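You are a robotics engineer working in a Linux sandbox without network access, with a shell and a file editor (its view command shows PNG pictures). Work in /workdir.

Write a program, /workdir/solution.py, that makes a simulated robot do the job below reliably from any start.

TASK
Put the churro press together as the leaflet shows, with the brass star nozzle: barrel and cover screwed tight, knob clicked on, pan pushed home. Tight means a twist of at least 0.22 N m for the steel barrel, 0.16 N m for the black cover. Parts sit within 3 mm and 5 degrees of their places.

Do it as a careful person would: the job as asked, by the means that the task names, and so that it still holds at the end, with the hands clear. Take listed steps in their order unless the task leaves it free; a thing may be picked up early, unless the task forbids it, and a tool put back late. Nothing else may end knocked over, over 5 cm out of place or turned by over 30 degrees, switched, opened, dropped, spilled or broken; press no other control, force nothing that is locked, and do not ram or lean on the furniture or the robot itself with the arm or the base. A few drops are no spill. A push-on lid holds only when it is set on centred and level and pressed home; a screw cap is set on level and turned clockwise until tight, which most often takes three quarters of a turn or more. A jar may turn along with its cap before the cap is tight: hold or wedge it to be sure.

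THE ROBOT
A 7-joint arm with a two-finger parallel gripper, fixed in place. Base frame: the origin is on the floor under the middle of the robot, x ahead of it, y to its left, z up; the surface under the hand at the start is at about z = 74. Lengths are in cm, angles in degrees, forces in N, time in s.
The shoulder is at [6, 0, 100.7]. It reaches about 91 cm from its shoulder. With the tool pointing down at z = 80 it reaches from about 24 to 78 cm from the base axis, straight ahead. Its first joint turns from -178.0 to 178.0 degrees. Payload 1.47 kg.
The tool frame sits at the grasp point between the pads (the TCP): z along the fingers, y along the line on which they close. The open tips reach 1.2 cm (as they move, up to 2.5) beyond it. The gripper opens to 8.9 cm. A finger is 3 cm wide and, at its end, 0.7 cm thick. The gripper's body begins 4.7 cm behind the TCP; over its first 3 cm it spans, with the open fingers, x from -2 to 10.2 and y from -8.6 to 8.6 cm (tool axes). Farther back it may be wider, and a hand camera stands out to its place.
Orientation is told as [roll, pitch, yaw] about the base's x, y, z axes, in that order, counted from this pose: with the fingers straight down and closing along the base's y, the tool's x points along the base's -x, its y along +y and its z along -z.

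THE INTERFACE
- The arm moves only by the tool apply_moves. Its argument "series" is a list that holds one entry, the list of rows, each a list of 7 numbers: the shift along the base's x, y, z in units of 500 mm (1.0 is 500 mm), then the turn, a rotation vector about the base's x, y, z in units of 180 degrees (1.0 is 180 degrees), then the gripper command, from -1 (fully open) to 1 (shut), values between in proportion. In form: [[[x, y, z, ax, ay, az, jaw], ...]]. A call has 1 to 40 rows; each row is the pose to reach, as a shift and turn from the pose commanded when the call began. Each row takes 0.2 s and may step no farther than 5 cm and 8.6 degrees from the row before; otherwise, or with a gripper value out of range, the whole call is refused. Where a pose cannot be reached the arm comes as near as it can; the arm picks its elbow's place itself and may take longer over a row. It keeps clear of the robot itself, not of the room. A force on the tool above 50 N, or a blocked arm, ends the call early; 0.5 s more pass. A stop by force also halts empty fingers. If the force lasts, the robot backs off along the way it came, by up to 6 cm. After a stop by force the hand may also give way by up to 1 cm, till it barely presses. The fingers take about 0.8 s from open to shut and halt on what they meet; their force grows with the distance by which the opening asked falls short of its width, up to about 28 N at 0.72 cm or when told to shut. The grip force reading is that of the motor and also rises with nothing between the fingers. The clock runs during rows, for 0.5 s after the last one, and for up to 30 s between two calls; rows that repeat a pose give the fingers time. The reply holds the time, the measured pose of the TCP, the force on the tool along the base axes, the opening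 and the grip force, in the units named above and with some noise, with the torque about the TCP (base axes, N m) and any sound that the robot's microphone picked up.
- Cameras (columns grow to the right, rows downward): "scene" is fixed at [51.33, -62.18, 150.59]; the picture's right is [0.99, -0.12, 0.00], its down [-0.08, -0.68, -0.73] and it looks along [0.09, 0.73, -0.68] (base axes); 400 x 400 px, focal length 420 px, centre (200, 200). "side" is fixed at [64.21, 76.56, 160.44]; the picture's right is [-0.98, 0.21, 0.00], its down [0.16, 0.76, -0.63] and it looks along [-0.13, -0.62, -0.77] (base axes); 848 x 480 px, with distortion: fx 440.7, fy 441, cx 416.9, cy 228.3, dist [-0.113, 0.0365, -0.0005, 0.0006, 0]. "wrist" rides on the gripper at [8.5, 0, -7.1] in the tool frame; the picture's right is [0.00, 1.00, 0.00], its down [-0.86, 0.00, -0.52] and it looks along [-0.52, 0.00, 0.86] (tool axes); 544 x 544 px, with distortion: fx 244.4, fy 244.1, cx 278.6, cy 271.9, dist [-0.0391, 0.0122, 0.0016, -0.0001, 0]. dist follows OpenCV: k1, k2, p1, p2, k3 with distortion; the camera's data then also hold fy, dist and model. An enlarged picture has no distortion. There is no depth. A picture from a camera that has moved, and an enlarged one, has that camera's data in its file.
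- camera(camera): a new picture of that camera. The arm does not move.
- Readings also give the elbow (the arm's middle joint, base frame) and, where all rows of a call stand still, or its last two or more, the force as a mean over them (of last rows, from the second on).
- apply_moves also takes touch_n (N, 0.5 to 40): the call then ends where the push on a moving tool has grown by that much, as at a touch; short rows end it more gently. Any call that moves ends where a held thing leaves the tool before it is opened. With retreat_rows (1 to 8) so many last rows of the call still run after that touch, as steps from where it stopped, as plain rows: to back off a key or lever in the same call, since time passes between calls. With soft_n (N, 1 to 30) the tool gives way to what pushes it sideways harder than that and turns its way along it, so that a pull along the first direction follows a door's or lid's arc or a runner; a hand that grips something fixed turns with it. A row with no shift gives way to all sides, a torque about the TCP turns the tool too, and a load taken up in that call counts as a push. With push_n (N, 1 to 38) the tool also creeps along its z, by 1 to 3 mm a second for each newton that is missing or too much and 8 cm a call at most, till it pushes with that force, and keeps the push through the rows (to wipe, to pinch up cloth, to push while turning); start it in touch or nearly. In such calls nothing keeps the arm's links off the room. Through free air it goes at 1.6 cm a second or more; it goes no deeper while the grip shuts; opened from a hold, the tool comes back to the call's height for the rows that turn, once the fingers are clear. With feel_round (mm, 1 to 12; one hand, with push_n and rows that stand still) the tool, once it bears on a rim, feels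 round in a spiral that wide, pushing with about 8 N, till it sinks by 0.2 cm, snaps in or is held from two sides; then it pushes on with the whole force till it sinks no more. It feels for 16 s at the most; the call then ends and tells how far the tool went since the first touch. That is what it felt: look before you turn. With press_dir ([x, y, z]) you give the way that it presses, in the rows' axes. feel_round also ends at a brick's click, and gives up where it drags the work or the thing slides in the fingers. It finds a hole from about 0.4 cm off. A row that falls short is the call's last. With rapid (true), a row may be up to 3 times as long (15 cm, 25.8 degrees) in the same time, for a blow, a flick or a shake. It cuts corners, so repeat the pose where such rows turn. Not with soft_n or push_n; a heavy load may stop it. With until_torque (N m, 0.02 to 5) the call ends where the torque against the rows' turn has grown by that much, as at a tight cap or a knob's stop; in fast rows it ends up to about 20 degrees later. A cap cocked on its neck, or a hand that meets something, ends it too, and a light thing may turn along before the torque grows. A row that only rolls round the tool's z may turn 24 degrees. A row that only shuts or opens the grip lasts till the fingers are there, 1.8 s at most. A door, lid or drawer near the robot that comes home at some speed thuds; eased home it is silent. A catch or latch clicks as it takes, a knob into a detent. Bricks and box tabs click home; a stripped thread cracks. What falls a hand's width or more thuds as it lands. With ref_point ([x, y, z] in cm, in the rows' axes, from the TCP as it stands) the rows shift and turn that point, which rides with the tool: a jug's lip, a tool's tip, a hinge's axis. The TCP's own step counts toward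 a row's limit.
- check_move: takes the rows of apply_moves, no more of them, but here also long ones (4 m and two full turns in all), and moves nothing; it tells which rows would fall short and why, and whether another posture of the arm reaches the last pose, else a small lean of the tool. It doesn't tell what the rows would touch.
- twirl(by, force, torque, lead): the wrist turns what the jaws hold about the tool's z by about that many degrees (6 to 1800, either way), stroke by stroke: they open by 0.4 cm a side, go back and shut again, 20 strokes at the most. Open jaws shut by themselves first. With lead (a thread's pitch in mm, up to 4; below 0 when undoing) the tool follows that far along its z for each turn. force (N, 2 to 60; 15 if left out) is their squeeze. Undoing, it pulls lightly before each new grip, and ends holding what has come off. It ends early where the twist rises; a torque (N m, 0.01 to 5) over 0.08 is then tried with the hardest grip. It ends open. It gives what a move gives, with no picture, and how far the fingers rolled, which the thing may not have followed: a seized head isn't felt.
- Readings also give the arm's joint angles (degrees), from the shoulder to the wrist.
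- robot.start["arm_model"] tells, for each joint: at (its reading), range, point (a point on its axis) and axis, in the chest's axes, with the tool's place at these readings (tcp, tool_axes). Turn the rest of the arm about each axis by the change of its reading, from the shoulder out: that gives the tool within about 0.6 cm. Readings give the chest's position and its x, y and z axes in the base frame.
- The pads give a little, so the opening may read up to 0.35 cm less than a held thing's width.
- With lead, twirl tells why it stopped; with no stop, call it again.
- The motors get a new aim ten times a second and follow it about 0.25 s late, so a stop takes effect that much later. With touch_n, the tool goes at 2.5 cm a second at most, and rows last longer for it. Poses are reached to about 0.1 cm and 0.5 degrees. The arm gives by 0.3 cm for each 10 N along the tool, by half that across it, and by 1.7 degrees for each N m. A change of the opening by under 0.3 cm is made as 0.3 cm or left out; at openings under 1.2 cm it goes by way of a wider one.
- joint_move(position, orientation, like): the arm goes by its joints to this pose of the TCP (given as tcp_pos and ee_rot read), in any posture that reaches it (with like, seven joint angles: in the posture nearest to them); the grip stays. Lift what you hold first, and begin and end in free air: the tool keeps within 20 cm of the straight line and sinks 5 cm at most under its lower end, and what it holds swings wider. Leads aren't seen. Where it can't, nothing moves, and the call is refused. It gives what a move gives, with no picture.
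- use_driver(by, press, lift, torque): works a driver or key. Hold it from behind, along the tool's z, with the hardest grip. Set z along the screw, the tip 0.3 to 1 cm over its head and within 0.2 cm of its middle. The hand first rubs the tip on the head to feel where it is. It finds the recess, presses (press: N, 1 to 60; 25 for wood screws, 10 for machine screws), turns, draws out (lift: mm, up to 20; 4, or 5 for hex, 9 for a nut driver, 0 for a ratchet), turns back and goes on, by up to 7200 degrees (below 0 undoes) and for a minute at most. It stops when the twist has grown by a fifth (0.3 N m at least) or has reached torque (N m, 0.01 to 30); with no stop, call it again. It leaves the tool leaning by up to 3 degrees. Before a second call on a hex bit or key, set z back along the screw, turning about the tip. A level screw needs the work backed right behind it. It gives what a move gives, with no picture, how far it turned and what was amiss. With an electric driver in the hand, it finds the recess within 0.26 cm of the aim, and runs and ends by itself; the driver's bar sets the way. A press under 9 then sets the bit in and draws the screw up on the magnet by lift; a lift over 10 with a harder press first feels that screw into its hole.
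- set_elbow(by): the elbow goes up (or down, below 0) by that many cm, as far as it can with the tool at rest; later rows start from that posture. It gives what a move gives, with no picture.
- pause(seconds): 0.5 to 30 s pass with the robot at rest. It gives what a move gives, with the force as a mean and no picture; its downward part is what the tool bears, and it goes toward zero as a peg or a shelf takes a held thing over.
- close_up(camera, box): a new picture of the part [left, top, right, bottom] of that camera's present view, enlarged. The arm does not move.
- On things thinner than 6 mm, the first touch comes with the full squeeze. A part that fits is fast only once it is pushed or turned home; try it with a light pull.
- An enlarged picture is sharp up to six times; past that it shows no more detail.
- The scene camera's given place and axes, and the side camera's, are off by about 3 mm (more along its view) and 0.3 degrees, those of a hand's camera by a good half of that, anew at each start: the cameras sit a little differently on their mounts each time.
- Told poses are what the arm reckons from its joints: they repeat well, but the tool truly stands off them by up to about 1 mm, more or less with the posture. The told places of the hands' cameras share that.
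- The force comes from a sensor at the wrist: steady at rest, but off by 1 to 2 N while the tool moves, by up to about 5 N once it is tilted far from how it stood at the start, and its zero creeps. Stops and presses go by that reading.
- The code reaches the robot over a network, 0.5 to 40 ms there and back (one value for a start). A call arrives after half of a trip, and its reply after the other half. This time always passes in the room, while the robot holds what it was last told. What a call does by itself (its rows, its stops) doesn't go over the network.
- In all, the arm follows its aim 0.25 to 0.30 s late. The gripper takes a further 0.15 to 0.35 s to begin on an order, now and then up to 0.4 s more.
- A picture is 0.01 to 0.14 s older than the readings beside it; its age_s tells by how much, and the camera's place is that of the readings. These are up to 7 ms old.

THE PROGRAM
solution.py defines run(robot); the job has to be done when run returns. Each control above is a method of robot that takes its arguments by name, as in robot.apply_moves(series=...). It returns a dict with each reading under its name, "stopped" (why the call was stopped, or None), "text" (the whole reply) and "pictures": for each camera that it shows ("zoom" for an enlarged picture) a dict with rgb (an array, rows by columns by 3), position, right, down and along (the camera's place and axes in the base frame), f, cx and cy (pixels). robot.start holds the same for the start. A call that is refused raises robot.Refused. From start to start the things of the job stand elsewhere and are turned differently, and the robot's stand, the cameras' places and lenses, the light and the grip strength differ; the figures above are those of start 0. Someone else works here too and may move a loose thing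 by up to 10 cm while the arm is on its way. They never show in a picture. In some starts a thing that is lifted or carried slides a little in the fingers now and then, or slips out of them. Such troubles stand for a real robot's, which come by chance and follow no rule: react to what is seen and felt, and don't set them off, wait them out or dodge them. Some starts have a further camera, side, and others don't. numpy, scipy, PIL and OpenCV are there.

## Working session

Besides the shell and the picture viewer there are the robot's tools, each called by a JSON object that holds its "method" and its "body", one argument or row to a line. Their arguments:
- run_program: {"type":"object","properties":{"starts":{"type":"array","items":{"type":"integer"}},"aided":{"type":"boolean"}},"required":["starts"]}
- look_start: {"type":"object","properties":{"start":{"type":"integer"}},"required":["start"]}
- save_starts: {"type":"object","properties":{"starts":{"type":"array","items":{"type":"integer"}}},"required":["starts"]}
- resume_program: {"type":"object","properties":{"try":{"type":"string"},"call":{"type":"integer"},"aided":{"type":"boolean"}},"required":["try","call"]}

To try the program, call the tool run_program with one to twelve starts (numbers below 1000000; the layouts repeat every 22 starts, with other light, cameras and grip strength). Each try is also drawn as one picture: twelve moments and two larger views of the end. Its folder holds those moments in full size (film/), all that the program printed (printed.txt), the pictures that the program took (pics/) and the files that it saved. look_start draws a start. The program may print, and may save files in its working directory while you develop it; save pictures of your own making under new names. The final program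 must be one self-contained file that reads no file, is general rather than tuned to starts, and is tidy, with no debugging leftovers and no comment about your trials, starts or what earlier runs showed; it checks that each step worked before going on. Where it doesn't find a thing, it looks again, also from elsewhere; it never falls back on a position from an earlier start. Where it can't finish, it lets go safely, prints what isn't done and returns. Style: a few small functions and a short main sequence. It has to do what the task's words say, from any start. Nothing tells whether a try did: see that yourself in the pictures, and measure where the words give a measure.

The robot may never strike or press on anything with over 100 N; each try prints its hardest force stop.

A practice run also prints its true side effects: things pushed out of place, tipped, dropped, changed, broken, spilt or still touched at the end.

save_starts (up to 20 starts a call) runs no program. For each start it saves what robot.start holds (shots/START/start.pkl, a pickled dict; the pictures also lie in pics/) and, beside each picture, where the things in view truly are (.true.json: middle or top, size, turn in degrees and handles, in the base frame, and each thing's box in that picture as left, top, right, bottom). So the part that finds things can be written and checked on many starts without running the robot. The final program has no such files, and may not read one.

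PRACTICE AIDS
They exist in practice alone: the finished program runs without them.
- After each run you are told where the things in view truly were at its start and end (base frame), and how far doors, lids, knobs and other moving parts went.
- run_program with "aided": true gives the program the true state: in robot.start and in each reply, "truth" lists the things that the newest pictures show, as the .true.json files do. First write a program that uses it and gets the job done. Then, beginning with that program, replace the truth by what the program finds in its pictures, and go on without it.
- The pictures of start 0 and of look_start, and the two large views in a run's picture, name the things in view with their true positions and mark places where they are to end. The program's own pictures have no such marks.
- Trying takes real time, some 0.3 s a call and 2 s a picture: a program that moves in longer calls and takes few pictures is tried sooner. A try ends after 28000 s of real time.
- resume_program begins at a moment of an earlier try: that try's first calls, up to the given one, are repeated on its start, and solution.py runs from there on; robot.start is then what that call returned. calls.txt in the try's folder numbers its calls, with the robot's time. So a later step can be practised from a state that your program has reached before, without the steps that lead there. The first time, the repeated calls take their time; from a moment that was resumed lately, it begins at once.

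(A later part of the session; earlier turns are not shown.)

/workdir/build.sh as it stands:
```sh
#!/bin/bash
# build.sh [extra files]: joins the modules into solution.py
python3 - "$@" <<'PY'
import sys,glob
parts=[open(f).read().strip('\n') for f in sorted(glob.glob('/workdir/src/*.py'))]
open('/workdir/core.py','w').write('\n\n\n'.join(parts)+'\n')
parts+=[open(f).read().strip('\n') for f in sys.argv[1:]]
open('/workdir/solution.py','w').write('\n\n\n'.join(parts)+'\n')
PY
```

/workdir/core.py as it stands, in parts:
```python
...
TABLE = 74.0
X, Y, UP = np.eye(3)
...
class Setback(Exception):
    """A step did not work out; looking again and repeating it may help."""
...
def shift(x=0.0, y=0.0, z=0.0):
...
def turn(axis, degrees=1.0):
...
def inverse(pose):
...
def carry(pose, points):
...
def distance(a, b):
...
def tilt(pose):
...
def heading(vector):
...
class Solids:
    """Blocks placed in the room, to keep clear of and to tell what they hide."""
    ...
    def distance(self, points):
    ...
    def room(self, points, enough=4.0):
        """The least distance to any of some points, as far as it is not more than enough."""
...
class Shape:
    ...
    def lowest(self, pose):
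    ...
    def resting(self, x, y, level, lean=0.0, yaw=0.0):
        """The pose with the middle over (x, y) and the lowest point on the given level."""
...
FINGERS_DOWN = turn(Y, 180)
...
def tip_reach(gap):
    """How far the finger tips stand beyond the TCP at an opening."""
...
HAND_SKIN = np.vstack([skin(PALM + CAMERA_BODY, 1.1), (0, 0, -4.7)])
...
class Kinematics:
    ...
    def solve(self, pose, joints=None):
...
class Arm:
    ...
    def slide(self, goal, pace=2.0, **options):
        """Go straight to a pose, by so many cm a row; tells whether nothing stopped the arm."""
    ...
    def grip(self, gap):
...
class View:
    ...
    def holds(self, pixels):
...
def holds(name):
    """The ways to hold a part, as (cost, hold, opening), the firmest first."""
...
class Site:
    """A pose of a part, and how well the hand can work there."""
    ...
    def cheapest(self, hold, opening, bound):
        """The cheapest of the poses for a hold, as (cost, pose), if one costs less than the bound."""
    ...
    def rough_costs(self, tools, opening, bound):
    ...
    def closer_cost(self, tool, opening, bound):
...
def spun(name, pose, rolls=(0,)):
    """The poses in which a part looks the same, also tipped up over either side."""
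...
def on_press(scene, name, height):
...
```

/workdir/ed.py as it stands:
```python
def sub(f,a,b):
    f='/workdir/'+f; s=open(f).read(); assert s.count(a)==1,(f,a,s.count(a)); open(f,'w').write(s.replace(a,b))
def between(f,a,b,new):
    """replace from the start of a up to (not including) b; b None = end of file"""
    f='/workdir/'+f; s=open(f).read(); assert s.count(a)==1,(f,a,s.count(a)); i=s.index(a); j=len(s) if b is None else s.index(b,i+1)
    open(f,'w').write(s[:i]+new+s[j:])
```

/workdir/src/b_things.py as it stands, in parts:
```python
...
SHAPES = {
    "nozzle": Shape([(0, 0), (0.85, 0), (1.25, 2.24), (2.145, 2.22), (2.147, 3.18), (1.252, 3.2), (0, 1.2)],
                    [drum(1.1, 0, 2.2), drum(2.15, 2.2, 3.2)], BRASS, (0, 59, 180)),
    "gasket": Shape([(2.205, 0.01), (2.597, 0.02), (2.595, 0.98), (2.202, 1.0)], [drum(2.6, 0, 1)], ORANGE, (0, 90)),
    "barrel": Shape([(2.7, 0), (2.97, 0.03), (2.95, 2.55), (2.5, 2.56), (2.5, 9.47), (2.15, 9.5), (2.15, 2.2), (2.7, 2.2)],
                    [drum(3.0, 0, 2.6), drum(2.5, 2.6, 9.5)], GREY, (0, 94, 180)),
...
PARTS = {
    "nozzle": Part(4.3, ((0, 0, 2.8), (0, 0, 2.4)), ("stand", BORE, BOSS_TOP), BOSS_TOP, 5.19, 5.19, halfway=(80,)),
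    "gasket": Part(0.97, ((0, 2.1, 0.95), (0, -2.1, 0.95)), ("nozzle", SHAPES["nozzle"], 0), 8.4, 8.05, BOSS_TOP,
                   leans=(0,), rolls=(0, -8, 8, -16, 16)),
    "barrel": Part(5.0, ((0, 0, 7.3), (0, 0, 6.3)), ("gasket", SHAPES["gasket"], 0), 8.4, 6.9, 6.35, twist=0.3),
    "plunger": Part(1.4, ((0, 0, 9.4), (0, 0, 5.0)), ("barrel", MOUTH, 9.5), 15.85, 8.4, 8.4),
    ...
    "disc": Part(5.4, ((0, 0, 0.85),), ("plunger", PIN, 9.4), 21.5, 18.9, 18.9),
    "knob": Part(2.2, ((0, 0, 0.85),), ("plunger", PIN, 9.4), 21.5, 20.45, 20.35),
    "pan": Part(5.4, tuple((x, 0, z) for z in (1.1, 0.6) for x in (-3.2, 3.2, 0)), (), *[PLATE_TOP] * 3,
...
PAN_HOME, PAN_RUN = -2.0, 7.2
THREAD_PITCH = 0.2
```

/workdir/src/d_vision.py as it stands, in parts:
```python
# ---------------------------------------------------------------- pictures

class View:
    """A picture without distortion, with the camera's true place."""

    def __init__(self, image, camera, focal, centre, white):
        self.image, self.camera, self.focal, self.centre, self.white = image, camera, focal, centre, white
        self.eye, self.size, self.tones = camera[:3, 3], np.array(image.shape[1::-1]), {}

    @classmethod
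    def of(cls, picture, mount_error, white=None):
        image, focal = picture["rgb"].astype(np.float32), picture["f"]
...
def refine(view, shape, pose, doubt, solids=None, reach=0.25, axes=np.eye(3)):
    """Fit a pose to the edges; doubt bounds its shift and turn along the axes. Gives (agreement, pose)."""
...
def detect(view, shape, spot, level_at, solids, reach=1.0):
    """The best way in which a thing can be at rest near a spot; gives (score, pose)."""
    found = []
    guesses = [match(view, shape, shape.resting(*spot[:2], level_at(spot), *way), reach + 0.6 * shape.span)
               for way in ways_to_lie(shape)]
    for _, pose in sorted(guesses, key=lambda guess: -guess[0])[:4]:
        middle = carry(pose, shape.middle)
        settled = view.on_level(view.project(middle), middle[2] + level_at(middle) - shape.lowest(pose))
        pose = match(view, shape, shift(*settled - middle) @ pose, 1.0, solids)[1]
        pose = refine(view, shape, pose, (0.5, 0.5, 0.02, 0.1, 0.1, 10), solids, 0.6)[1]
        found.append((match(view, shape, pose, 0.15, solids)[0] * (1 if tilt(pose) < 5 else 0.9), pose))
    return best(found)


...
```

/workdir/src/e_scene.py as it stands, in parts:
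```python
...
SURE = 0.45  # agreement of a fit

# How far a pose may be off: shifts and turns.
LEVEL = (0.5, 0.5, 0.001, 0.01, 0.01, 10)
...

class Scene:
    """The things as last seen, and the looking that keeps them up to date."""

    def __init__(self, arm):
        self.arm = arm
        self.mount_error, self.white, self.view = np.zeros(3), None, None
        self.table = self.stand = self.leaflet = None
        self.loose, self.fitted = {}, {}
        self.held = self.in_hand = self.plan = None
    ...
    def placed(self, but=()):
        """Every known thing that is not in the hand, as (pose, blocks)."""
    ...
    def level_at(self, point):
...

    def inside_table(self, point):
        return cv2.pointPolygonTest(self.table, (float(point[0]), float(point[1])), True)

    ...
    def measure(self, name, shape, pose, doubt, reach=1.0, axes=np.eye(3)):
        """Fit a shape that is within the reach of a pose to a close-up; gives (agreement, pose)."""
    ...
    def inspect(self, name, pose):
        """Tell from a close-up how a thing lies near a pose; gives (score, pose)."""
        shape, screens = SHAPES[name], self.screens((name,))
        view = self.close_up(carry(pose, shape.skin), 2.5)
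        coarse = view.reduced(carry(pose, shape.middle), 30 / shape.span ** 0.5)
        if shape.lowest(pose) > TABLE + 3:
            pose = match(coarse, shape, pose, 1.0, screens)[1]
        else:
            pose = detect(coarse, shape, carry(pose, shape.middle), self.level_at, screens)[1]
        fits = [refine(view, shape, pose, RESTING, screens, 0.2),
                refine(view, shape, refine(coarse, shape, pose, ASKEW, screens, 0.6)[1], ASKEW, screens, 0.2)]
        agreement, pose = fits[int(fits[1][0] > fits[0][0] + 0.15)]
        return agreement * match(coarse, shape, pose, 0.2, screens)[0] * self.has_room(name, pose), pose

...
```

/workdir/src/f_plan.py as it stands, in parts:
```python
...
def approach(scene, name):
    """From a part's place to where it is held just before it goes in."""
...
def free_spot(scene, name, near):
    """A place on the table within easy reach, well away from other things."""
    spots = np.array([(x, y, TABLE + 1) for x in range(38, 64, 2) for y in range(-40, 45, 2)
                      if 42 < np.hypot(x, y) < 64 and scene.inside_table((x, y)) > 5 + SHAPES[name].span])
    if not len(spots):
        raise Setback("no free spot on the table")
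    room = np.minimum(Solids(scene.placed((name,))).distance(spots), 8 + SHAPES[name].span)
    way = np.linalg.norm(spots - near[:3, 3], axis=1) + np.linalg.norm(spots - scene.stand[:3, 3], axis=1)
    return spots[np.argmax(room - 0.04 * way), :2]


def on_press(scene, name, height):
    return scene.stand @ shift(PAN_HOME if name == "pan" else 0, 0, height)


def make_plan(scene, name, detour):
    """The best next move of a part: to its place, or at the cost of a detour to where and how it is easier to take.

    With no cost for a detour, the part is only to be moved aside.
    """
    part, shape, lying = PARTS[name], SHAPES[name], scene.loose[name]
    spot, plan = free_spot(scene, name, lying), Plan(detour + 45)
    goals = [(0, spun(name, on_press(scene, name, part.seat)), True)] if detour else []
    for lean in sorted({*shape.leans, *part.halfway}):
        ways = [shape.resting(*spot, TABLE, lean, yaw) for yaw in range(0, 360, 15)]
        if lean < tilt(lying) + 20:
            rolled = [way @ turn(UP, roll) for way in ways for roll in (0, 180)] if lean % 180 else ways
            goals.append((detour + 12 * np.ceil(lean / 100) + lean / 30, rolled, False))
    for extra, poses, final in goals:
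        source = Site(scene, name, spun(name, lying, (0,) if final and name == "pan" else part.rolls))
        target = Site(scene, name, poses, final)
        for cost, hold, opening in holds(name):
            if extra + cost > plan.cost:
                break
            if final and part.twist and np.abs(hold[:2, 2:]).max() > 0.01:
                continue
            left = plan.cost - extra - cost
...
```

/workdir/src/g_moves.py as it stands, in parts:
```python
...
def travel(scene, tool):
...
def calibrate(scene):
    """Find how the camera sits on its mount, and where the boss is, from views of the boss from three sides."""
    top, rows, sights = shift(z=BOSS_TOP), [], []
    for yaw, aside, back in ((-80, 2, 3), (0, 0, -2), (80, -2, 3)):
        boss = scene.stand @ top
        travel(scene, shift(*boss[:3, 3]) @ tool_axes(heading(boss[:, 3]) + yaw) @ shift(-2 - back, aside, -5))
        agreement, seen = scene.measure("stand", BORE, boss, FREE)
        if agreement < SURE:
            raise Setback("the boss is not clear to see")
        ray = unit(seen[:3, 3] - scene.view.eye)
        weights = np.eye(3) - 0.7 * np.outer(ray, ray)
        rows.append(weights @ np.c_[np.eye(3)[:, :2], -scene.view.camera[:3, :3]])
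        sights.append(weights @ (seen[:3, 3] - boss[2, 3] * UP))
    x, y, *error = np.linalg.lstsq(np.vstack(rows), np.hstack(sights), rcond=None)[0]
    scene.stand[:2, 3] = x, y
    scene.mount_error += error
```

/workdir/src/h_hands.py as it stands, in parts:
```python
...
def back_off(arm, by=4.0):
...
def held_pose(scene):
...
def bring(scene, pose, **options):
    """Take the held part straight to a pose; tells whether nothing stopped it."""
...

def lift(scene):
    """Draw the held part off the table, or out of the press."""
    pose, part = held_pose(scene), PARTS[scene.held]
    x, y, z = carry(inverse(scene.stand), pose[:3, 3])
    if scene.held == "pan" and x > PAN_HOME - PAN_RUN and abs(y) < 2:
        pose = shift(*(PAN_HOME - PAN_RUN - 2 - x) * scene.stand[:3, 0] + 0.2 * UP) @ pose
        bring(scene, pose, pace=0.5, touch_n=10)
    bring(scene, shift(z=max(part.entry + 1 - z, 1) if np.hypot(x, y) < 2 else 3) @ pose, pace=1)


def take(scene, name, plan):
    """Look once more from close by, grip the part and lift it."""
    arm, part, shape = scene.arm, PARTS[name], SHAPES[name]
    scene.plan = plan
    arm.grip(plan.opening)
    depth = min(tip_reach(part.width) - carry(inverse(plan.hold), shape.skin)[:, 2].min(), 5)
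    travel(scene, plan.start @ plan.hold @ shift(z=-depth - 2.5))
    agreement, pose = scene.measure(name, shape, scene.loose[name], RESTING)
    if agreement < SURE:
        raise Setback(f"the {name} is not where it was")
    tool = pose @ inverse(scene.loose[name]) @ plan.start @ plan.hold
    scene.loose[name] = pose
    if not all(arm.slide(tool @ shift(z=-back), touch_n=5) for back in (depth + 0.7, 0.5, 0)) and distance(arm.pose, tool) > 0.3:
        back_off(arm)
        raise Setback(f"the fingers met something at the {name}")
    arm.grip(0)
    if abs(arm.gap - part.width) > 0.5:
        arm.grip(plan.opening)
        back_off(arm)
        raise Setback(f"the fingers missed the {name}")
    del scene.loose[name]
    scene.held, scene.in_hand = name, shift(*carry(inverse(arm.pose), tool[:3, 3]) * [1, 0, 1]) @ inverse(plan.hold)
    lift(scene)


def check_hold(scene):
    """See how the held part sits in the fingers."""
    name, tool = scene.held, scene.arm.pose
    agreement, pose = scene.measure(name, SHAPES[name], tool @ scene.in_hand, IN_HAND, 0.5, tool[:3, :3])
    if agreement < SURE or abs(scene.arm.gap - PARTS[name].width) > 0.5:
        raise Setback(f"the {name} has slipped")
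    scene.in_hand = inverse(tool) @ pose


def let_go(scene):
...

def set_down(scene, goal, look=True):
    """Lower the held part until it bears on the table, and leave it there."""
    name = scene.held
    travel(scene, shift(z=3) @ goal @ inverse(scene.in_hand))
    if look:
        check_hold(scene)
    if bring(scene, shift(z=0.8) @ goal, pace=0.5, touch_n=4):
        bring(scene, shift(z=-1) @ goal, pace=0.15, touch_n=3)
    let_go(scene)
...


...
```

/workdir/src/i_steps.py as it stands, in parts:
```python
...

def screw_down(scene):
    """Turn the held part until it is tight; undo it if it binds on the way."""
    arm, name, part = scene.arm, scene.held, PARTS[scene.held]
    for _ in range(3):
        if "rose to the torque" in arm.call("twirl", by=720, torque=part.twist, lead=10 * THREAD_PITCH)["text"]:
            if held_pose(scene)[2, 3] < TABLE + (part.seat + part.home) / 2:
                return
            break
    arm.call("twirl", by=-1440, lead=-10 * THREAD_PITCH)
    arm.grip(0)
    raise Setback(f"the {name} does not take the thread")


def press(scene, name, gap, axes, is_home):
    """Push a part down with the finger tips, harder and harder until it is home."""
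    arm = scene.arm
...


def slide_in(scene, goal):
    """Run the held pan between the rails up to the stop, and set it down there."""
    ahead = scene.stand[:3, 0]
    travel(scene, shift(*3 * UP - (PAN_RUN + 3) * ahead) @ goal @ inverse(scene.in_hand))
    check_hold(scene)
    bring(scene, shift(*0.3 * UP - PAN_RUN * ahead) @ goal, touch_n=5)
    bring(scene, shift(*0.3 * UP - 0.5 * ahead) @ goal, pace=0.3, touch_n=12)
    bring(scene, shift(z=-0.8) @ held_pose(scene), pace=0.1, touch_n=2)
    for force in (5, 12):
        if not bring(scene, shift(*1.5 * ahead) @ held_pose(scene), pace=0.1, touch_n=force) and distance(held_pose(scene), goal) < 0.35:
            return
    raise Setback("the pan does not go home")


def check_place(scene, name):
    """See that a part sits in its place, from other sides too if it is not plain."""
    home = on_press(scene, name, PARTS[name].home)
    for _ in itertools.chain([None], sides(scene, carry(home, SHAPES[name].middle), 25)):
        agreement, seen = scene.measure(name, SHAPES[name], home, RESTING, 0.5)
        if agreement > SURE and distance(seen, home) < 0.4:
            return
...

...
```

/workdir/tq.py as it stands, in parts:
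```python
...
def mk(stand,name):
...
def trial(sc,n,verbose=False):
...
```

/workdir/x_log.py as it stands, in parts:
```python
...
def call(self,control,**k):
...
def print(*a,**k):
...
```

```bash
cd /workdir && python3 - <<'E'
from ed import *
sub('src/f_plan.py','''    for lean in sorted({*shape.leans, *part.halfway}):
        ways = [shape.resting(*spot, TABLE, lean, yaw) for yaw in range(0, 360, 15)]
''','''    for lean in (*shape.leans, *part.halfway):
        ways = [shape.resting(*spot, TABLE + 0.9 * (lean in part.halfway), lean, yaw) for yaw in range(0, 360, 15)]
''')
sub('src/b_things.py','21.5, 20.45, 20.35)','21.5, 20.45, 20.35, halfway=(95,))')
between('src/e_scene.py','        fits = [refine(view, shape, pose, RESTING','        return agreement * match','''        flat = refine(view, shape, pose, self.doubt(name, pose), screens, 0.2)
        askew = refine(view, shape, refine(coarse, shape, pose, ASKEW, screens, 0.6)[1], ASKEW, screens, 0.2)
        agreement, pose = askew if askew[0] > flat[0] + 0.15 and shape.lowest(askew[1]) > TABLE - 0.2 else flat
''')
sub('src/e_scene.py','    def inside_table','''    def doubt(self, name, pose):
        """The height of a thing that lies flat on the table or the plate is known."""
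        return LEVEL if abs(SHAPES[name].lowest(pose) - self.level_at(carry(pose, SHAPES[name].middle))) < 0.03 else RESTING

    def inside_table''')
sub('src/d_vision.py','(0.5, 0.5, 0.02, 0.1, 0.1, 10)','LEVEL')
between('src/e_scene.py','# How far a pose may be off','class Scene','\n')
sub('src/d_vision.py','''pictures

class View''','''pictures

# How far a pose may be off: shifts and turns.
LEVEL = (0.5, 0.5, 0.001, 0.01, 0.01, 10)
RESTING = (0.5, 0.5, 0.1, 0.01, 0.01, 10)
ASKEW = (0.5, 0.5, 0.3, 8, 8, 10)
FREE = (0.5, 0.5, 0.5, 0.01, 0.01, 0.01)
IN_HAND = (0.3, 0.1, 0.3, 2, 4, 1)


class View''')
between('src/h_hands.py','def lift(scene)','def check_hold','''def lift(scene):
    """Draw the held part off the table, or out of the press."""
    arm, part = scene.arm, PARTS[scene.held]
    x, y, z = carry(inverse(scene.stand), held_pose(scene)[:3, 3])
    if part.twist and np.hypot(x, y) < 1 and part.home - 1 < z < part.seat + 1:
        arm.call("twirl", by=-1440, lead=-10 * THREAD_PITCH)
        arm.grip(0)
    ways = [max(part.entry + 1 - z, 1) * UP if np.hypot(x, y) < 2 else 3 * UP]
    if scene.held == "pan" and x > PAN_HOME - PAN_RUN and abs(y) < 2:
        ways = [(PAN_HOME - PAN_RUN - 2 - x) * scene.stand[:3, 0] + 0.2 * UP, 3 * UP]
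    if not all(bring(scene, shift(*way) @ held_pose(scene), pace=0.5, touch_n=15) for way in ways):
        raise Setback(f"the {scene.held} is caught")


def pinpoint(scene, name):
    """Measure a loose part from close by, until two looks agree."""
    for _ in range(3):
        before = scene.loose[name]
        agreement, pose = scene.measure(name, SHAPES[name], before, scene.doubt(name, before))
        if agreement < SURE:
            break
        scene.loose[name] = pose
        if distance(before, pose) < 0.4:
            return
    raise Setback(f"the {name} is not where it was")


def take(scene, name, plan):
    """Look once more from close by, grip the part and lift it."""
    arm, part = scene.arm, PARTS[name]
    scene.plan, grasp = plan, inverse(scene.loose[name]) @ plan.start @ plan.hold
    arm.grip(plan.opening)
    depth = min(tip_reach(part.width) - carry(inverse(plan.hold), SHAPES[name].skin)[:, 2].min(), 5)
    travel(scene, plan.start @ plan.hold @ shift(z=-depth - 2.5))
    pinpoint(scene, name)
    tool = scene.loose[name] @ grasp
    if not all(arm.slide(tool @ shift(z=-back), touch_n=5) for back in (depth + 0.7, 0.5, 0)) and distance(arm.pose, tool) > 0.3:
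        back_off(arm)
        raise Setback(f"the fingers met something at the {name}")
    arm.grip(0)
    if abs(arm.gap - part.width) > 0.5:
        arm.grip(plan.opening)
        back_off(arm)
        raise Setback(f"the fingers missed the {name}")
    del scene.loose[name]
    scene.held, scene.in_hand = name, shift(*carry(inverse(arm.pose), tool[:3, 3]) * [1, 0, 1]) @ inverse(plan.hold)
    lift(scene)


''')
between('src/h_hands.py','def set_down',None,'''def lower(scene, goal):
    """Lower the held part until it bears on the table, and leave it there."""
    name = scene.held
    if bring(scene, shift(z=0.8) @ goal, pace=0.5, touch_n=4):
        bring(scene, shift(z=-1.5) @ goal, pace=0.15, touch_n=3)
    let_go(scene)
    scene.loose[name] = goal


def set_down(scene, goal):
    travel(scene, shift(z=3) @ goal @ inverse(scene.in_hand))
    check_hold(scene)
    lower(scene, goal)


def put_back(scene):
    """Put the held part down the way up that it lay before, however it may have slid in the fingers."""
    lift(scene)
    spot, before = free_spot(scene, scene.held, scene.arm.pose), scene.plan.start
    way_up = turn(UP, heading(spot) - heading(before[:, 3])) @ before
    way_up = shift(*-carry(way_up, SHAPES[scene.held].middle)) @ way_up
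    goal = shift(*spot, TABLE - SHAPES[scene.held].lowest(way_up)) @ way_up
    travel(scene, shift(z=6) @ goal @ inverse(scene.in_hand))
    lower(scene, goal)


def free_hand(scene):
    """After a setback: get rid of what is still held, and keep in mind which grasp it was."""
    if scene.plan:
        scene.shunned += [scene.plan.start @ scene.plan.hold, scene.plan.goal @ scene.plan.hold]
    for way in (put_back, put_back, let_go):
        if scene.arm.call("pause", seconds=1.5)["finger_gap"] < 0.3 or not scene.held:
            break
        try:
            way(scene)
        except Setback as trouble:
            print(f"Setback: {trouble}.")
    scene.held = scene.plan = None
''')
between('src/i_steps.py','def screw_down','def press','''def screw_down(scene):
    """Turn the held part until it is tight, and see that it has gone down its thread."""
    name, part = scene.held, PARTS[scene.held]
    replies = (scene.arm.call("twirl", by=720, torque=part.twist, lead=10 * THREAD_PITCH) for _ in range(3))
    tight = any("rose to the torque" in reply["text"] for reply in replies)
    if not tight or held_pose(scene)[2, 3] > TABLE + (part.seat + part.home) / 2:
        scene.arm.grip(0)
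        raise Setback(f"the {name} does not take the thread")


''')
between('src/i_steps.py','def slide_in','def check_place','''def slide_in(scene, goal):
    """Run the held pan between the rails, trying to either side if it meets them, and push it up to the stop."""
    ahead, aside = scene.stand[:3, :2].T
    before = shift(*approach(scene, "pan")) @ goal
    travel(scene, shift(*3 * UP - 2 * ahead) @ before @ inverse(scene.in_hand))
    check_hold(scene)
    for offset in (0, 0.15, -0.15, 0.3, -0.3):
        bring(scene, shift(*offset * aside) @ before, touch_n=5)
        if bring(scene, shift(*offset * aside + (PAN_RUN - 0.5) * ahead) @ before, pace=0.3, touch_n=10):
            break
    else:
        raise Setback("the pan does not go between the rails")
    bring(scene, shift(z=-0.8) @ held_pose(scene), pace=0.1, touch_n=2)
    for force in (5, 12):
        if not bring(scene, shift(*1.5 * ahead) @ held_pose(scene), pace=0.1, touch_n=force) and distance(held_pose(scene), goal) < 0.35:
            return
    raise Setback("the pan does not go home")


''')
sub('src/g_moves.py','''        if agreement < SURE:
            raise Setback("the boss''','''        if agreement < 0.8:
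            raise Setback("the boss''')
E
./build.sh x_log.py; python3 tq.py knob | tail -3; cat > tr.py <<'E'
from tq import *
rng=np.random.default_rng(int(sys.argv[1]))
for it in range(int(sys.argv[2])):
    n=rng.choice(list(PARTS)); stand=[(66,0),(66,10),(71,15),(71,20),(71,0)][rng.integers(5)]
    sc=mk(stand,n); lean=rng.choice([l for l in SHAPES[n].leans if not(l==90 and n!='knob')])
    while True:
        xy=np.array(stand)+[-8,0]+rng.normal(size=2)*11
        p=SHAPES[n].resting(*xy,sc.level_at(np.r_[xy,TABLE]),lean,rng.uniform(0,360))
        if Solids(sc.placed()).room(carry(p,SHAPES[n].skin)+[0,0,.1])>0 and xy[0]>30: break
    sc.loose[n]=p; t0=time.time(); o=trial(sc,n)
    print('BAD' if o[-1]!='F' else 'ok ',n,lean,stand,(xy-stand).round(1),round(heading(p[:3,2] if lean%180 else p[:3,0])),o,round(time.time()-t0),flush=True)
E
(timeout 500 python3 tr.py 1 60 > r1.txt & timeout 500 python3 tr.py 2 60 > r2.txt; wait); cat r1.txt r2.txt | wc -l; grep -h BAD r1.txt r2.txt
```

```text
knob 180
   knob cost 26.7 final False pick[lean 30 cam 10] put[lean 55 cam 0] goal [56.9  0.  76.1] tilt 95 tcp [-1.04  0.   -0.95] open 3.8 5.2
   knob cost 7.7 final True pick[lean 10 cam -0] put[lean 80 cam 15] goal [71.  20.  94.4] tilt 0 tcp [-1.87  0.    2.2 ] open 3.8 0.3
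120
BAD pan 0 (66, 0) [-17.9  -4.3] 83 ['0', '0', '0', '0', '0', '0'] 31
BAD pan 0 (66, 0) [-13.9  14.7] 129 ['0', '0', '0', '0', '0', '0'] 31
BAD cover 180 (71, 0) [ -9.5 -10. ] -140 ['90', '90', '90', '90', '90', '90'] 13
BAD pan 180 (71, 0) [10.5  8.4] -88 ['NOWAY'] 8
```

```bash
cd /workdir && cat > t5.py <<'E'
from tq import *
for stand in ((66,0),(66,5),(66,20),(71,0)):
  n='pan'; sc=mk(stand,n); sc.loose[n]=SHAPES[n].resting(58,-18,TABLE,0,-17)
  target=Site(sc,n,spun(n,on_press(sc,n,0.6)),True); k=sc.arm.kinematics; print(stand)
  for cost,hold,op in holds(n):
    if op<6.5 or cost>1.2: continue
    for p in target.poses:
        t=p@hold; r=target.rough_costs(t[None],op,30)[0]
        if r<30 and Solids(sc.placed()).room(carry(t,HAND_SKIN))>.4 and hold[0,3]<0: print('  ',round(cost,1),round(tilt(t@FINGERS_DOWN)),round(heading(np.cross(t[:3,1],-UP))),round(r,1),round(target.closer_cost(t,op,30),1),*[None if (j:=k.solve(x)) is None else j.round() for x in (t,target.before@t)])
n='cover'; sc=mk((71,0),n); sc.loose[n]=SHAPES[n].resting(61.5,-10,TABLE,180,-140); trial(sc,n,True)
E
python3 t5.py | head -70
```

```text
(66, 0)
   1.1 80 0 5.2 inf None None
(66, 5)
   1.1 80 0 5.2 inf [ 21.  65. -12. 129.  14. -90.  14.] None
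(66, 20)
   1.1 80 0 5.3 inf None None
(71, 0)
   1.1 80 0 5.2 inf [ -0.  65.  -0. 120.  -0. -85.  -0.] None
   cover cost 27.3 final False pick[lean 30 cam -95] put[lean 60 cam -15] goal [ 59.2 -17.8  76.9] tilt 90 tcp [ 0.14 -0.   -1.16] open 7.4 4.2
   cover cost 24.6 final False pick[lean 0 cam -15] put[lean 0 cam -15] goal [ 59.2 -17.8  76.9] tilt 90 tcp [-0.65  0.    1.1 ] open 7.4 2.6
   cover cost 27.6 final False pick[lean 0 cam -15] put[lean 0 cam -15] goal [ 59.2 -17.8  76.9] tilt 90 tcp [-0.65  0.    1.1 ] open 7.4 2.6
   cover cost 30.6 final False pick[lean 0 cam -15] put[lean 0 cam -15] goal [ 59.2 -17.8  76.9] tilt 90 tcp [-0.65  0.    1.1 ] open 7.4 2.4
   cover cost 33.6 final False pick[lean 0 cam -15] put[lean 0 cam -15] goal [ 59.2 -17.8  76.9] tilt 90 tcp [-0.65  0.    1.1 ] open 7.4 2.3
   cover cost 36.6 final False pick[lean 0 cam -15] put[lean 0 cam -15] goal [ 59.2 -17.8  76.9] tilt 90 tcp [-0.65  0.    1.1 ] open 7.4 2.4
```

```bash
cd /workdir && sed -i 's/op<6.5 or cost>1.2/op<6.5 or cost>1.7/; s/ and hold\[0,3\]<0//; s/,(66,5),(66,20),(71,0))/,(71,0))/' t5.py && cat >> t5.py <<'E'
source=Site(sc,n,spun(n,sc.loose[n])); target=Site(sc,n,[SHAPES[n].resting(58,-18,TABLE,0,y) for y in range(0,360,15)])
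print(sc.loose[n])
for cost,hold,op in holds(n):
    a=source.cheapest(hold,op,30); b=target.cheapest(hold,op,30)
    if 20<tilt(hold@FINGERS_DOWN)<85 and op>7 and b[1] is not None: print(round(cost,1),round(tilt(hold@FINGERS_DOWN)),hold[:3,3].round(1),round(a[0],1),round(b[0],1), source.rough_costs(source.poses@hold,op,30).min().round(1))
E
python3 t5.py | grep -v "^   cover" | head -90
```

```text
(66, 0)
   1.1 80 0 5.2 inf None None
   1.2 80 180 10.5 inf None None
   1.3 60 0 3.0 0.6 [ -0.  45.  -0. 140.  -0. -65.  -0.] [ -0.  44.  -0. 153.  -0. -76.  -0.]
   1.3 70 0 4.0 inf [ -0.  54.  -0. 136.  -0. -81.  -0.] None
   1.3 80 0 5.2 inf None None
   1.4 80 180 10.5 inf None None
   1.4 70 180 8.0 inf None None
   1.4 60 180 5.8 inf None None
   1.6 50 0 2.1 1.2 [ -0.  36.  -0. 142.  -0. -48.  -0.] [ -0.  32.  -0. 155.  -0. -57.  -0.]
   1.6 60 0 3.0 0.6 [ -0.  44.  -0. 141.  -0. -65.  -0.] [ -0.  43.  -0. 153.  -0. -77.  -0.]
   1.6 70 0 4.0 inf [ -0.  54.  -0. 137.  -0. -81.  -0.] None
   1.6 80 0 5.2 inf None None
   1.7 20 180 1.1 inf None [  -5.   15.    3.  145.  -11.    0. -171.]
   1.7 80 180 10.5 inf None None
   1.7 70 180 8.0 inf None None
   1.7 60 180 5.8 inf None None
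   1.7 50 180 4.0 inf None None
   1.7 40 180 2.6 inf None None
   1.7 30 180 1.6 inf [   1.   26.   -3.  135.  -10.  -11. -171.] None
(71, 0)
   1.1 80 0 5.2 inf [ -0.  65.  -0. 120.  -0. -85.  -0.] None
   1.2 80 180 10.5 inf None None
   1.3 60 0 3.0 0.3 [ -0.  47.  -0. 131.  -0. -58.  -0.] [ -0.  44.  -0. 145.  -0. -68.  -0.]
   1.3 70 0 4.0 inf [ -0.  55.  -0. 127.  -0. -73.  -0.] [ -0.  54.  -0. 140.  -0. -84.  -0.]
   1.3 80 0 5.2 inf [ -0.  65.  -0. 121.  -0. -86.  -0.] None
   1.4 80 180 10.5 inf None None
   1.4 70 180 8.0 inf None None
   1.4 60 180 5.8 inf None None
   1.6 50 0 2.1 0.8 [ -0.  39.  -0. 132.  -0. -41.  -0.] [ -0.  34.  -0. 146.  -0. -50.  -0.]
   1.6 60 0 3.0 0.2 [ -0.  47.  -0. 131.  -0. -58.  -0.] [ -0.  43.  -0. 145.  -0. -68.  -0.]
   1.6 70 0 4.0 inf [ -0.  55.  -0. 128.  -0. -73.  -0.] [ -0.  54.  -0. 141.  -0. -84.  -0.]
   1.6 80 0 5.2 inf [ -0.  64.  -0. 122.  -0. -86.  -0.] None
   1.7 20 180 1.2 inf None None
   1.7 80 180 10.5 inf None None
   1.7 70 180 8.0 inf None None
   1.7 60 180 5.8 inf None None
   1.7 50 180 4.0 inf None None
   1.7 40 180 2.6 inf None None
   1.7 30 180 1.6 2.4 [  -1.   31.   -0.  124.  -10.   -5. -171.] [   2.   23.   -4.  140.  -10.  -13. -171.]
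[[  0.      0.259   0.966  59.179]
 [ -0.      0.966  -0.259 -17.78 ]
 [ -1.      0.      0.     76.89 ]
 [  0.      0.      0.      1.   ]]
1.3 60 [-0.5  0.   2.6] 30 3.2 inf
1.6 40 [ 0.2 -0.   2.9] 30 3.0 inf
1.6 30 [-0.1  0.   2.9] 30 1.3 inf
1.6 30 [ 0.1 -0.   2.9] 30 1.2 inf
1.6 40 [-0.2  0.   2.9] 30 1.4 inf
1.6 50 [-0.5  0.   2.8] 30 2.2 inf
1.6 60 [-0.8  0.   2.7] 30 3.2 inf
1.9 30 [ 0.4 -0.   2.8] 30 1.3 inf
1.9 30 [-0.4  0.   2.8] 30 1.2 inf
2.2 40 [ 0.3 -0.   3. ] 30 2.8 inf
2.2 30 [-0.   0.   3.1] 30 1.3 inf
2.2 30 [ 0.  -0.   3.1] 30 1.2 inf
2.2 40 [-0.3  0.   3. ] 30 1.4 inf
2.2 50 [-0.7  0.   3. ] 30 2.2 inf
2.2 60 [-1.   0.   2.8] 30 3.2 inf
3.1 40 [ 0.8 -0.   2.9] 30 3.0 inf
3.1 30 [ 0.5 -0.   3. ] 30 1.3 inf
3.1 30 [-0.5  0.   3. ] 30 1.2 inf
3.1 40 [-0.8  0.   2.9] 30 1.4 inf
3.1 50 [-1.1  0.   2.7] 30 2.2 inf
3.4 40 [ 0.5 -0.   3.2] 30 2.7 inf
3.4 30 [ 0.1 -0.   3.2] 30 1.3 inf
3.4 30 [-0.1  0.   3.2] 30 1.2 inf
3.4 40 [-0.5  0.   3.2] 30 1.4 inf
3.4 50 [-0.8  0.   3.1] 30 2.2 inf
3.4 60 [-1.1  0.   2.9] 30 3.2 inf
```

```bash
cd /workdir && python3 - <<'E'
from ed import *
between('src/f_plan.py','    for lean in (*shape.leans, *part.halfway):','    for extra, poses, final','''    goals += [(detour + 12 * np.ceil(lean / 100) + lean / 30, handy_poses(name, spot, lean), False)
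              for lean in (*shape.leans, *part.halfway) if lean < tilt(lying) + 20]
''')
sub('src/f_plan.py','def on_press','''def handy_poses(name, spot, lean):
    """Poses on a spot from which a part is easy to take again: the pan endwise, no part with its top far away."""
    yaws = (-15, 0, 15, 165, 180, 195) if name == "pan" else range(75, 286, 15) if lean % 180 else range(0, 360, 15)
    level = TABLE + 0.9 * (lean in PARTS[name].halfway)
    return [SHAPES[name].resting(*spot, level, lean, heading(spot) + yaw) @ turn(UP, roll)
            for yaw in yaws for roll in ((0, 180) if lean % 180 else (0,))]


def on_press''')
sub('src/f_plan.py','return spots[np.argmax(room - 0.04 * way), :2]','return spots[np.argmax(room - 0.04 * way - 0.2 * np.abs(np.hypot(*spots.T[:2]) - 54)), :2]')
E
./build.sh x_log.py; sed -i 's/size=2)\*11/size=2)*(11 if it%2 else 6)/' tr.py;  (timeout 560 python3 tr.py 1 130 > r1.txt & timeout 560 python3 tr.py 2 130 > r2.txt; wait); cat r1.txt r2.txt | wc -l; grep -h BAD r1.txt r2.txt; cat r1.txt r2.txt | grep -c "',.*',.*',"
```

```text
260
BAD knob 90 (71, 0) [-4.9 -2.5] -83 ['NOWAY'] 4
BAD gasket 0 (66, 10) [-2.7  0.2] -7 ['NOWAY'] 1
0
```

{"method": "run_program", "body": {
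  "starts": [3,4,5,7,8,9,10,11]
}}

```text
start 3: the program ran to its end; ended at 935 s after 476 calls; force stops 0; side effects: none; picture: runs/032_start3/film.png
truly, at the start (base frame, cm): brass star nozzle middle [46.9, 23.0, 75.6], turned -72.0 degrees; orange gasket middle [65.1, 50.2, 74.5], turned 46.0 degrees; white plunger middle [69.3, 24.2, 80.5], turned -170.0 degrees; wooden palm disc middle [44.2, -6.0, 74.7], turned 124.0 degrees; steel drip pan middle [68.3, -6.5, 74.9], turned 16.0 degrees; steel barrel middle [65.4, 36.4, 76.8], turned -91.0 degrees; black cover middle [79.4, 1.5, 74.8], turned 79.0 degrees; red knob middle [59.3, -23.2, 75.1], turned 157.0 degrees
truly, at the end (base frame, cm): brass star nozzle middle [66.0, 9.9, 80.8], turned -80.0 degrees; orange gasket middle [66.0, 9.9, 81.9], turned -62.0 degrees; white plunger middle [66.0, 10.0, 88.9], turned -169.0 degrees; wooden palm disc middle [66.0, 10.0, 93.6], turned -33.0 degrees; steel drip pan middle [64.0, 10.0, 75.5], turned 90.0 degrees; steel barrel middle [66.0, 10.0, 85.1], turned 90.0 degrees; black cover middle [66.0, 10.0, 89.6], turned 67.0 degrees; red knob middle [66.0, 10.0, 95.5], turned -148.0 degrees; plain steel nozzle middle [58.0, 28.2, 76.0], turned -90.0 degrees; nozzle block middle [58.0, 32.0, 75.3], turned -90.0 degrees
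[106] Setback: joint_move was refused: it found no way there; nothing moved.
[136] Setback: the barrel has slipped.
[295] Setback: the disc has slipped.
[298] Setback: the arm was stopped on its way: the held thing left the tool; the commanded pose is now the measured one.
[323] Setback: the arm was stopped on its way: the held thing left the tool; the commanded pose is now the measured one.
[403] Setback: the arm was stopped on its way: the held thing left the tool; the commanded pose is now the measured one.
[435] Setback: the pan does not go home.
[476] The churro press is put together.

start 4: the program ran to its end; ended at 859 s after 370 calls; force stops 0; side effects: none; picture: runs/032_start4/film.png
truly, at the start (base frame, cm): brass star nozzle middle [60.3, 29.3, 75.6], turned 57.0 degrees; orange gasket middle [74.0, 3.2, 74.5], turned -47.0 degrees; white plunger middle [81.1, 25.8, 80.5], turned -134.0 degrees; wooden palm disc middle [52.5, 9.7, 74.7], turned 170.0 degrees; steel drip pan middle [56.4, -2.8, 74.9], turned 149.0 degrees; steel barrel middle [73.4, 43.0, 76.8], turned -8.0 degrees; black cover middle [74.5, -16.4, 74.8], turned -74.0 degrees; red knob middle [70.8, 9.9, 75.1], turned -3.0 degrees
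truly, at the end (base frame, cm): brass star nozzle middle [66.0, 20.0, 80.8], turned 113.0 degrees; orange gasket middle [66.0, 20.0, 81.9], turned -2.0 degrees; white plunger middle [66.0, 20.0, 88.9], turned -136.0 degrees; wooden palm disc middle [66.0, 20.0, 93.6], turned 139.0 degrees; steel drip pan middle [64.0, 20.0, 75.5], turned -91.0 degrees; steel barrel middle [66.0, 20.0, 85.1], turned 3.0 degrees; black cover middle [66.0, 20.0, 89.6], turned -34.0 degrees; red knob middle [66.0, 20.0, 95.5], turned 87.0 degrees; plain steel nozzle middle [58.0, 38.2, 76.0], turned -90.0 degrees; nozzle block middle [58.0, 42.0, 75.3], turned -90.0 degrees
[100] Setback: the barrel has slipped.
[151] Setback: the barrel has slipped.
[184] Setback: the barrel is caught.
[370] The churro press is put together.

start 5: the program ran to its end; ended at 683 s after 309 calls; force stops 0; side effects: none; picture: runs/032_start5/film.png
truly, at the start (base frame, cm): brass star nozzle middle [38.0, 13.3, 75.6], turned 3.0 degrees; orange gasket middle [67.1, -8.8, 74.5], turned 107.0 degrees; white plunger middle [77.7, -17.6, 80.5], turned -34.0 degrees; wooden palm disc middle [52.2, -6.3, 74.7], turned 114.0 degrees; steel drip pan middle [56.6, -32.5, 74.9], turned 86.0 degrees; steel barrel middle [74.1, 17.3, 76.8], turned -38.0 degrees; black cover middle [77.2, -6.4, 74.8], turned 11.0 degrees; red knob middle [59.0, -19.2, 75.1], turned 76.0 degrees
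truly, at the end (base frame, cm): brass star nozzle middle [66.0, 5.0, 80.8], turned -135.0 degrees; orange gasket middle [66.0, 5.1, 81.9], turned -14.0 degrees; white plunger middle [66.1, 5.0, 88.9], turned -18.0 degrees; wooden palm disc middle [66.0, 5.0, 93.6], turned 69.0 degrees; steel drip pan middle [64.0, 5.0, 75.5], turned -90.0 degrees; steel barrel middle [66.0, 5.0, 85.1], turned 75.0 degrees; black cover middle [66.0, 5.0, 89.6], turned -1.0 degrees; red knob middle [66.1, 5.0, 95.5], turned 95.0 degrees; plain steel nozzle middle [58.0, 23.2, 76.0], turned -90.0 degrees; nozzle block middle [58.0, 27.0, 75.3], turned -90.0 degrees
[309] The churro press is put together.

start 7: the program ran to its end; ended at 694 s after 337 calls; force stops 0; side effects: none; picture: runs/032_start7/film.png
truly, at the start (base frame, cm): brass star nozzle middle [57.3, 39.6, 75.6], turned -38.0 degrees; orange gasket middle [47.2, 25.1, 74.5], turned -72.0 degrees; white plunger middle [69.6, -15.9, 80.5], turned 61.0 degrees; wooden palm disc middle [69.8, -24.5, 74.7], turned -138.0 degrees; steel drip pan middle [55.7, -34.1, 74.9], turned 46.0 degrees; steel barrel middle [74.4, 23.9, 76.8], turned 56.0 degrees; black cover middle [66.5, -39.2, 74.8], turned 100.0 degrees; red knob middle [52.8, -20.8, 75.1], turned 59.0 degrees; nozzle block middle [58.0, 22.0, 75.3], turned -90.0 degrees; plain steel nozzle middle [58.0, 18.2, 76.0], turned -90.0 degrees
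truly, at the end (base frame, cm): brass star nozzle middle [65.9, 0.0, 80.8], turned -67.0 degrees; orange gasket middle [66.0, 0.0, 81.9], turned -104.0 degrees; white plunger middle [66.0, 0.0, 88.9], turned 77.0 degrees; wooden palm disc middle [66.0, 0.1, 93.6], turned -123.0 degrees; steel drip pan middle [64.0, 0.0, 75.5], turned 90.0 degrees; steel barrel middle [66.0, 0.0, 85.1], turned 166.0 degrees; black cover middle [66.0, 0.0, 89.6], turned 158.0 degrees; red knob middle [66.0, 0.0, 95.5], turned 79.0 degrees; plain steel nozzle middle [58.0, 18.2, 76.0], turned -90.0 degrees; nozzle block middle [58.0, 22.0, 75.3], turned -90.0 degrees
[337] The churro press is put together.

start 8: the program ran to its end; ended at 670 s after 308 calls; force stops 0; side effects: none; picture: runs/032_start8/film.png
truly, at the start (base frame, cm): brass star nozzle middle [65.1, 14.1, 76.2], turned 178.0 degrees; orange gasket middle [79.4, 1.0, 74.5], turned 22.0 degrees; white plunger middle [69.4, -17.3, 80.5], turned 110.0 degrees; wooden palm disc middle [54.9, 25.0, 74.7], turned 86.0 degrees; steel drip pan middle [67.7, 0.9, 74.9], turned 100.0 degrees; steel barrel middle [78.7, 39.1, 76.8], turned 149.0 degrees; black cover middle [49.3, 10.6, 74.8], turned -110.0 degrees; red knob middle [55.1, -13.0, 75.1], turned -88.0 degrees; plain steel nozzle middle [63.0, 33.2, 76.0], turned -90.0 degrees; nozzle block middle [63.0, 37.0, 75.3], turned -90.0 degrees
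truly, at the end (base frame, cm): brass star nozzle middle [71.0, 15.0, 80.8], turned -168.0 degrees; orange gasket middle [71.1, 15.0, 81.9], turned -11.0 degrees; white plunger middle [71.0, 15.0, 88.9], turned 139.0 degrees; wooden palm disc middle [70.9, 14.9, 93.6], turned 100.0 degrees; steel drip pan middle [69.0, 15.0, 75.5], turned -90.0 degrees; steel barrel middle [71.0, 15.0, 85.1], turned -35.0 degrees; black cover middle [71.0, 15.0, 89.6], turned -103.0 degrees; red knob middle [71.0, 15.0, 95.5], turned -60.0 degrees; plain steel nozzle middle [63.0, 33.2, 76.0], turned -90.0 degrees; nozzle block middle [63.0, 37.0, 75.3], turned -90.0 degrees
[276] Setback: the pan is not where it was.
[308] The churro press is put together.

start 9: the program ran to its end; ended at 903 s after 323 calls; force stops 0; side effects: none; picture: runs/032_start9/film.png
truly, at the start (base frame, cm): brass star nozzle middle [65.4, 10.5, 75.5], turned 11.0 degrees; orange gasket middle [68.7, 2.2, 74.5], turned 171.0 degrees; white plunger middle [74.4, -24.7, 80.5], turned -177.0 degrees; wooden palm disc middle [54.8, 0.6, 74.7], turned -64.0 degrees; steel drip pan middle [43.6, -4.7, 74.9], turned -56.0 degrees; steel barrel middle [68.8, 57.8, 76.8], turned -172.0 degrees; black cover middle [75.6, 11.8, 74.8], turned -100.0 degrees; red knob middle [48.1, -18.5, 75.1], turned 109.0 degrees; plain steel nozzle middle [58.0, 38.2, 76.0], turned -90.0 degrees
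truly, at the end (base frame, cm): brass star nozzle middle [66.0, 20.0, 80.8], turned -51.0 degrees; orange gasket middle [66.0, 20.0, 81.9], turned -166.0 degrees; white plunger middle [66.0, 20.0, 88.9], turned -149.0 degrees; wooden palm disc middle [66.0, 20.0, 93.6], turned -50.0 degrees; steel drip pan middle [64.0, 20.0, 75.5], turned 90.0 degrees; steel barrel middle [66.0, 20.0, 85.1], turned 114.0 degrees; black cover middle [66.0, 20.0, 89.6], turned -22.0 degrees; red knob middle [66.0, 20.0, 95.5], turned 139.0 degrees; plain steel nozzle middle [58.0, 38.2, 76.0], turned -90.0 degrees; nozzle block middle [58.0, 42.0, 75.3], turned -90.0 degrees
[124] Setback: the barrel does not take the thread.
[128] Setback: the barrel is caught.
[323] The churro press is put together.

start 10: the program ran to its end; ended at 732 s after 331 calls; force stops 0; side effects: none; picture: runs/032_start10/film.png
truly, at the start (base frame, cm): brass star nozzle middle [55.5, 11.0, 76.2], turned 86.0 degrees; orange gasket middle [72.4, 36.3, 74.5], turned 148.0 degrees; white plunger middle [65.3, -4.4, 80.5], turned 19.0 degrees; wooden palm disc middle [71.9, -20.8, 74.7], turned 170.0 degrees; steel drip pan middle [54.1, -15.2, 74.9], turned -16.0 degrees; steel barrel middle [63.8, 49.0, 76.8], turned -165.0 degrees; black cover middle [45.6, 0.7, 74.8], turned 17.0 degrees; red knob middle [47.1, 10.2, 75.1], turned 38.0 degrees
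truly, at the end (base frame, cm): brass star nozzle middle [65.9, 10.0, 80.8], turned 92.0 degrees; orange gasket middle [66.0, 10.0, 81.9], turned 69.0 degrees; white plunger middle [66.0, 10.0, 88.9], turned 36.0 degrees; wooden palm disc middle [66.0, 10.1, 93.6], turned -157.0 degrees; steel drip pan middle [64.0, 10.1, 75.5], turned 90.0 degrees; steel barrel middle [66.0, 10.0, 85.1], turned -169.0 degrees; black cover middle [66.0, 10.0, 89.6], turned 36.0 degrees; red knob middle [66.0, 10.0, 95.5], turned 37.0 degrees; plain steel nozzle middle [58.0, 28.2, 76.0], turned -90.0 degrees; nozzle block middle [58.0, 32.0, 75.3], turned -90.0 degrees
[269] Setback: the pan does not go home.
[297] Setback: the arm was stopped on its way: the held thing left the tool; the commanded pose is now the measured one.
[331] The churro press is put together.

start 11: the program ran to its end; ended at 632 s after 284 calls; force stops 0; side effects: none; picture: runs/032_start11/film.png
truly, at the start (base frame, cm): brass star nozzle middle [48.6, 34.3, 75.6], turned 25.0 degrees; orange gasket middle [76.1, 18.6, 74.5], turned -154.0 degrees; white plunger middle [62.5, -17.9, 80.5], turned -118.0 degrees; wooden palm disc middle [43.4, 1.7, 74.7], turned -170.0 degrees; steel drip pan middle [67.2, -25.9, 74.9], turned 98.0 degrees; steel barrel middle [72.0, 34.7, 76.8], turned 105.0 degrees; black cover middle [65.6, -5.1, 74.8], turned 107.0 degrees; red knob middle [77.0, -2.4, 75.1], turned -104.0 degrees
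truly, at the end (base frame, cm): brass star nozzle middle [66.0, 10.0, 80.8], turned 11.0 degrees; orange gasket middle [66.1, 10.0, 81.9], turned 149.0 degrees; white plunger middle [66.1, 10.0, 88.9], turned -85.0 degrees; wooden palm disc middle [66.0, 9.9, 93.6], turned -154.0 degrees; steel drip pan middle [64.0, 10.0, 75.5], turned 90.0 degrees; steel barrel middle [66.0, 10.0, 85.1], turned -151.0 degrees; black cover middle [66.0, 10.0, 89.6], turned 127.0 degrees; red knob middle [66.1, 10.0, 95.5], turned -89.0 degrees; plain steel nozzle middle [58.0, 28.2, 76.0], turned -90.0 degrees; nozzle block middle [58.0, 32.0, 75.3], turned -90.0 degrees
[284] The churro press is put together.
```

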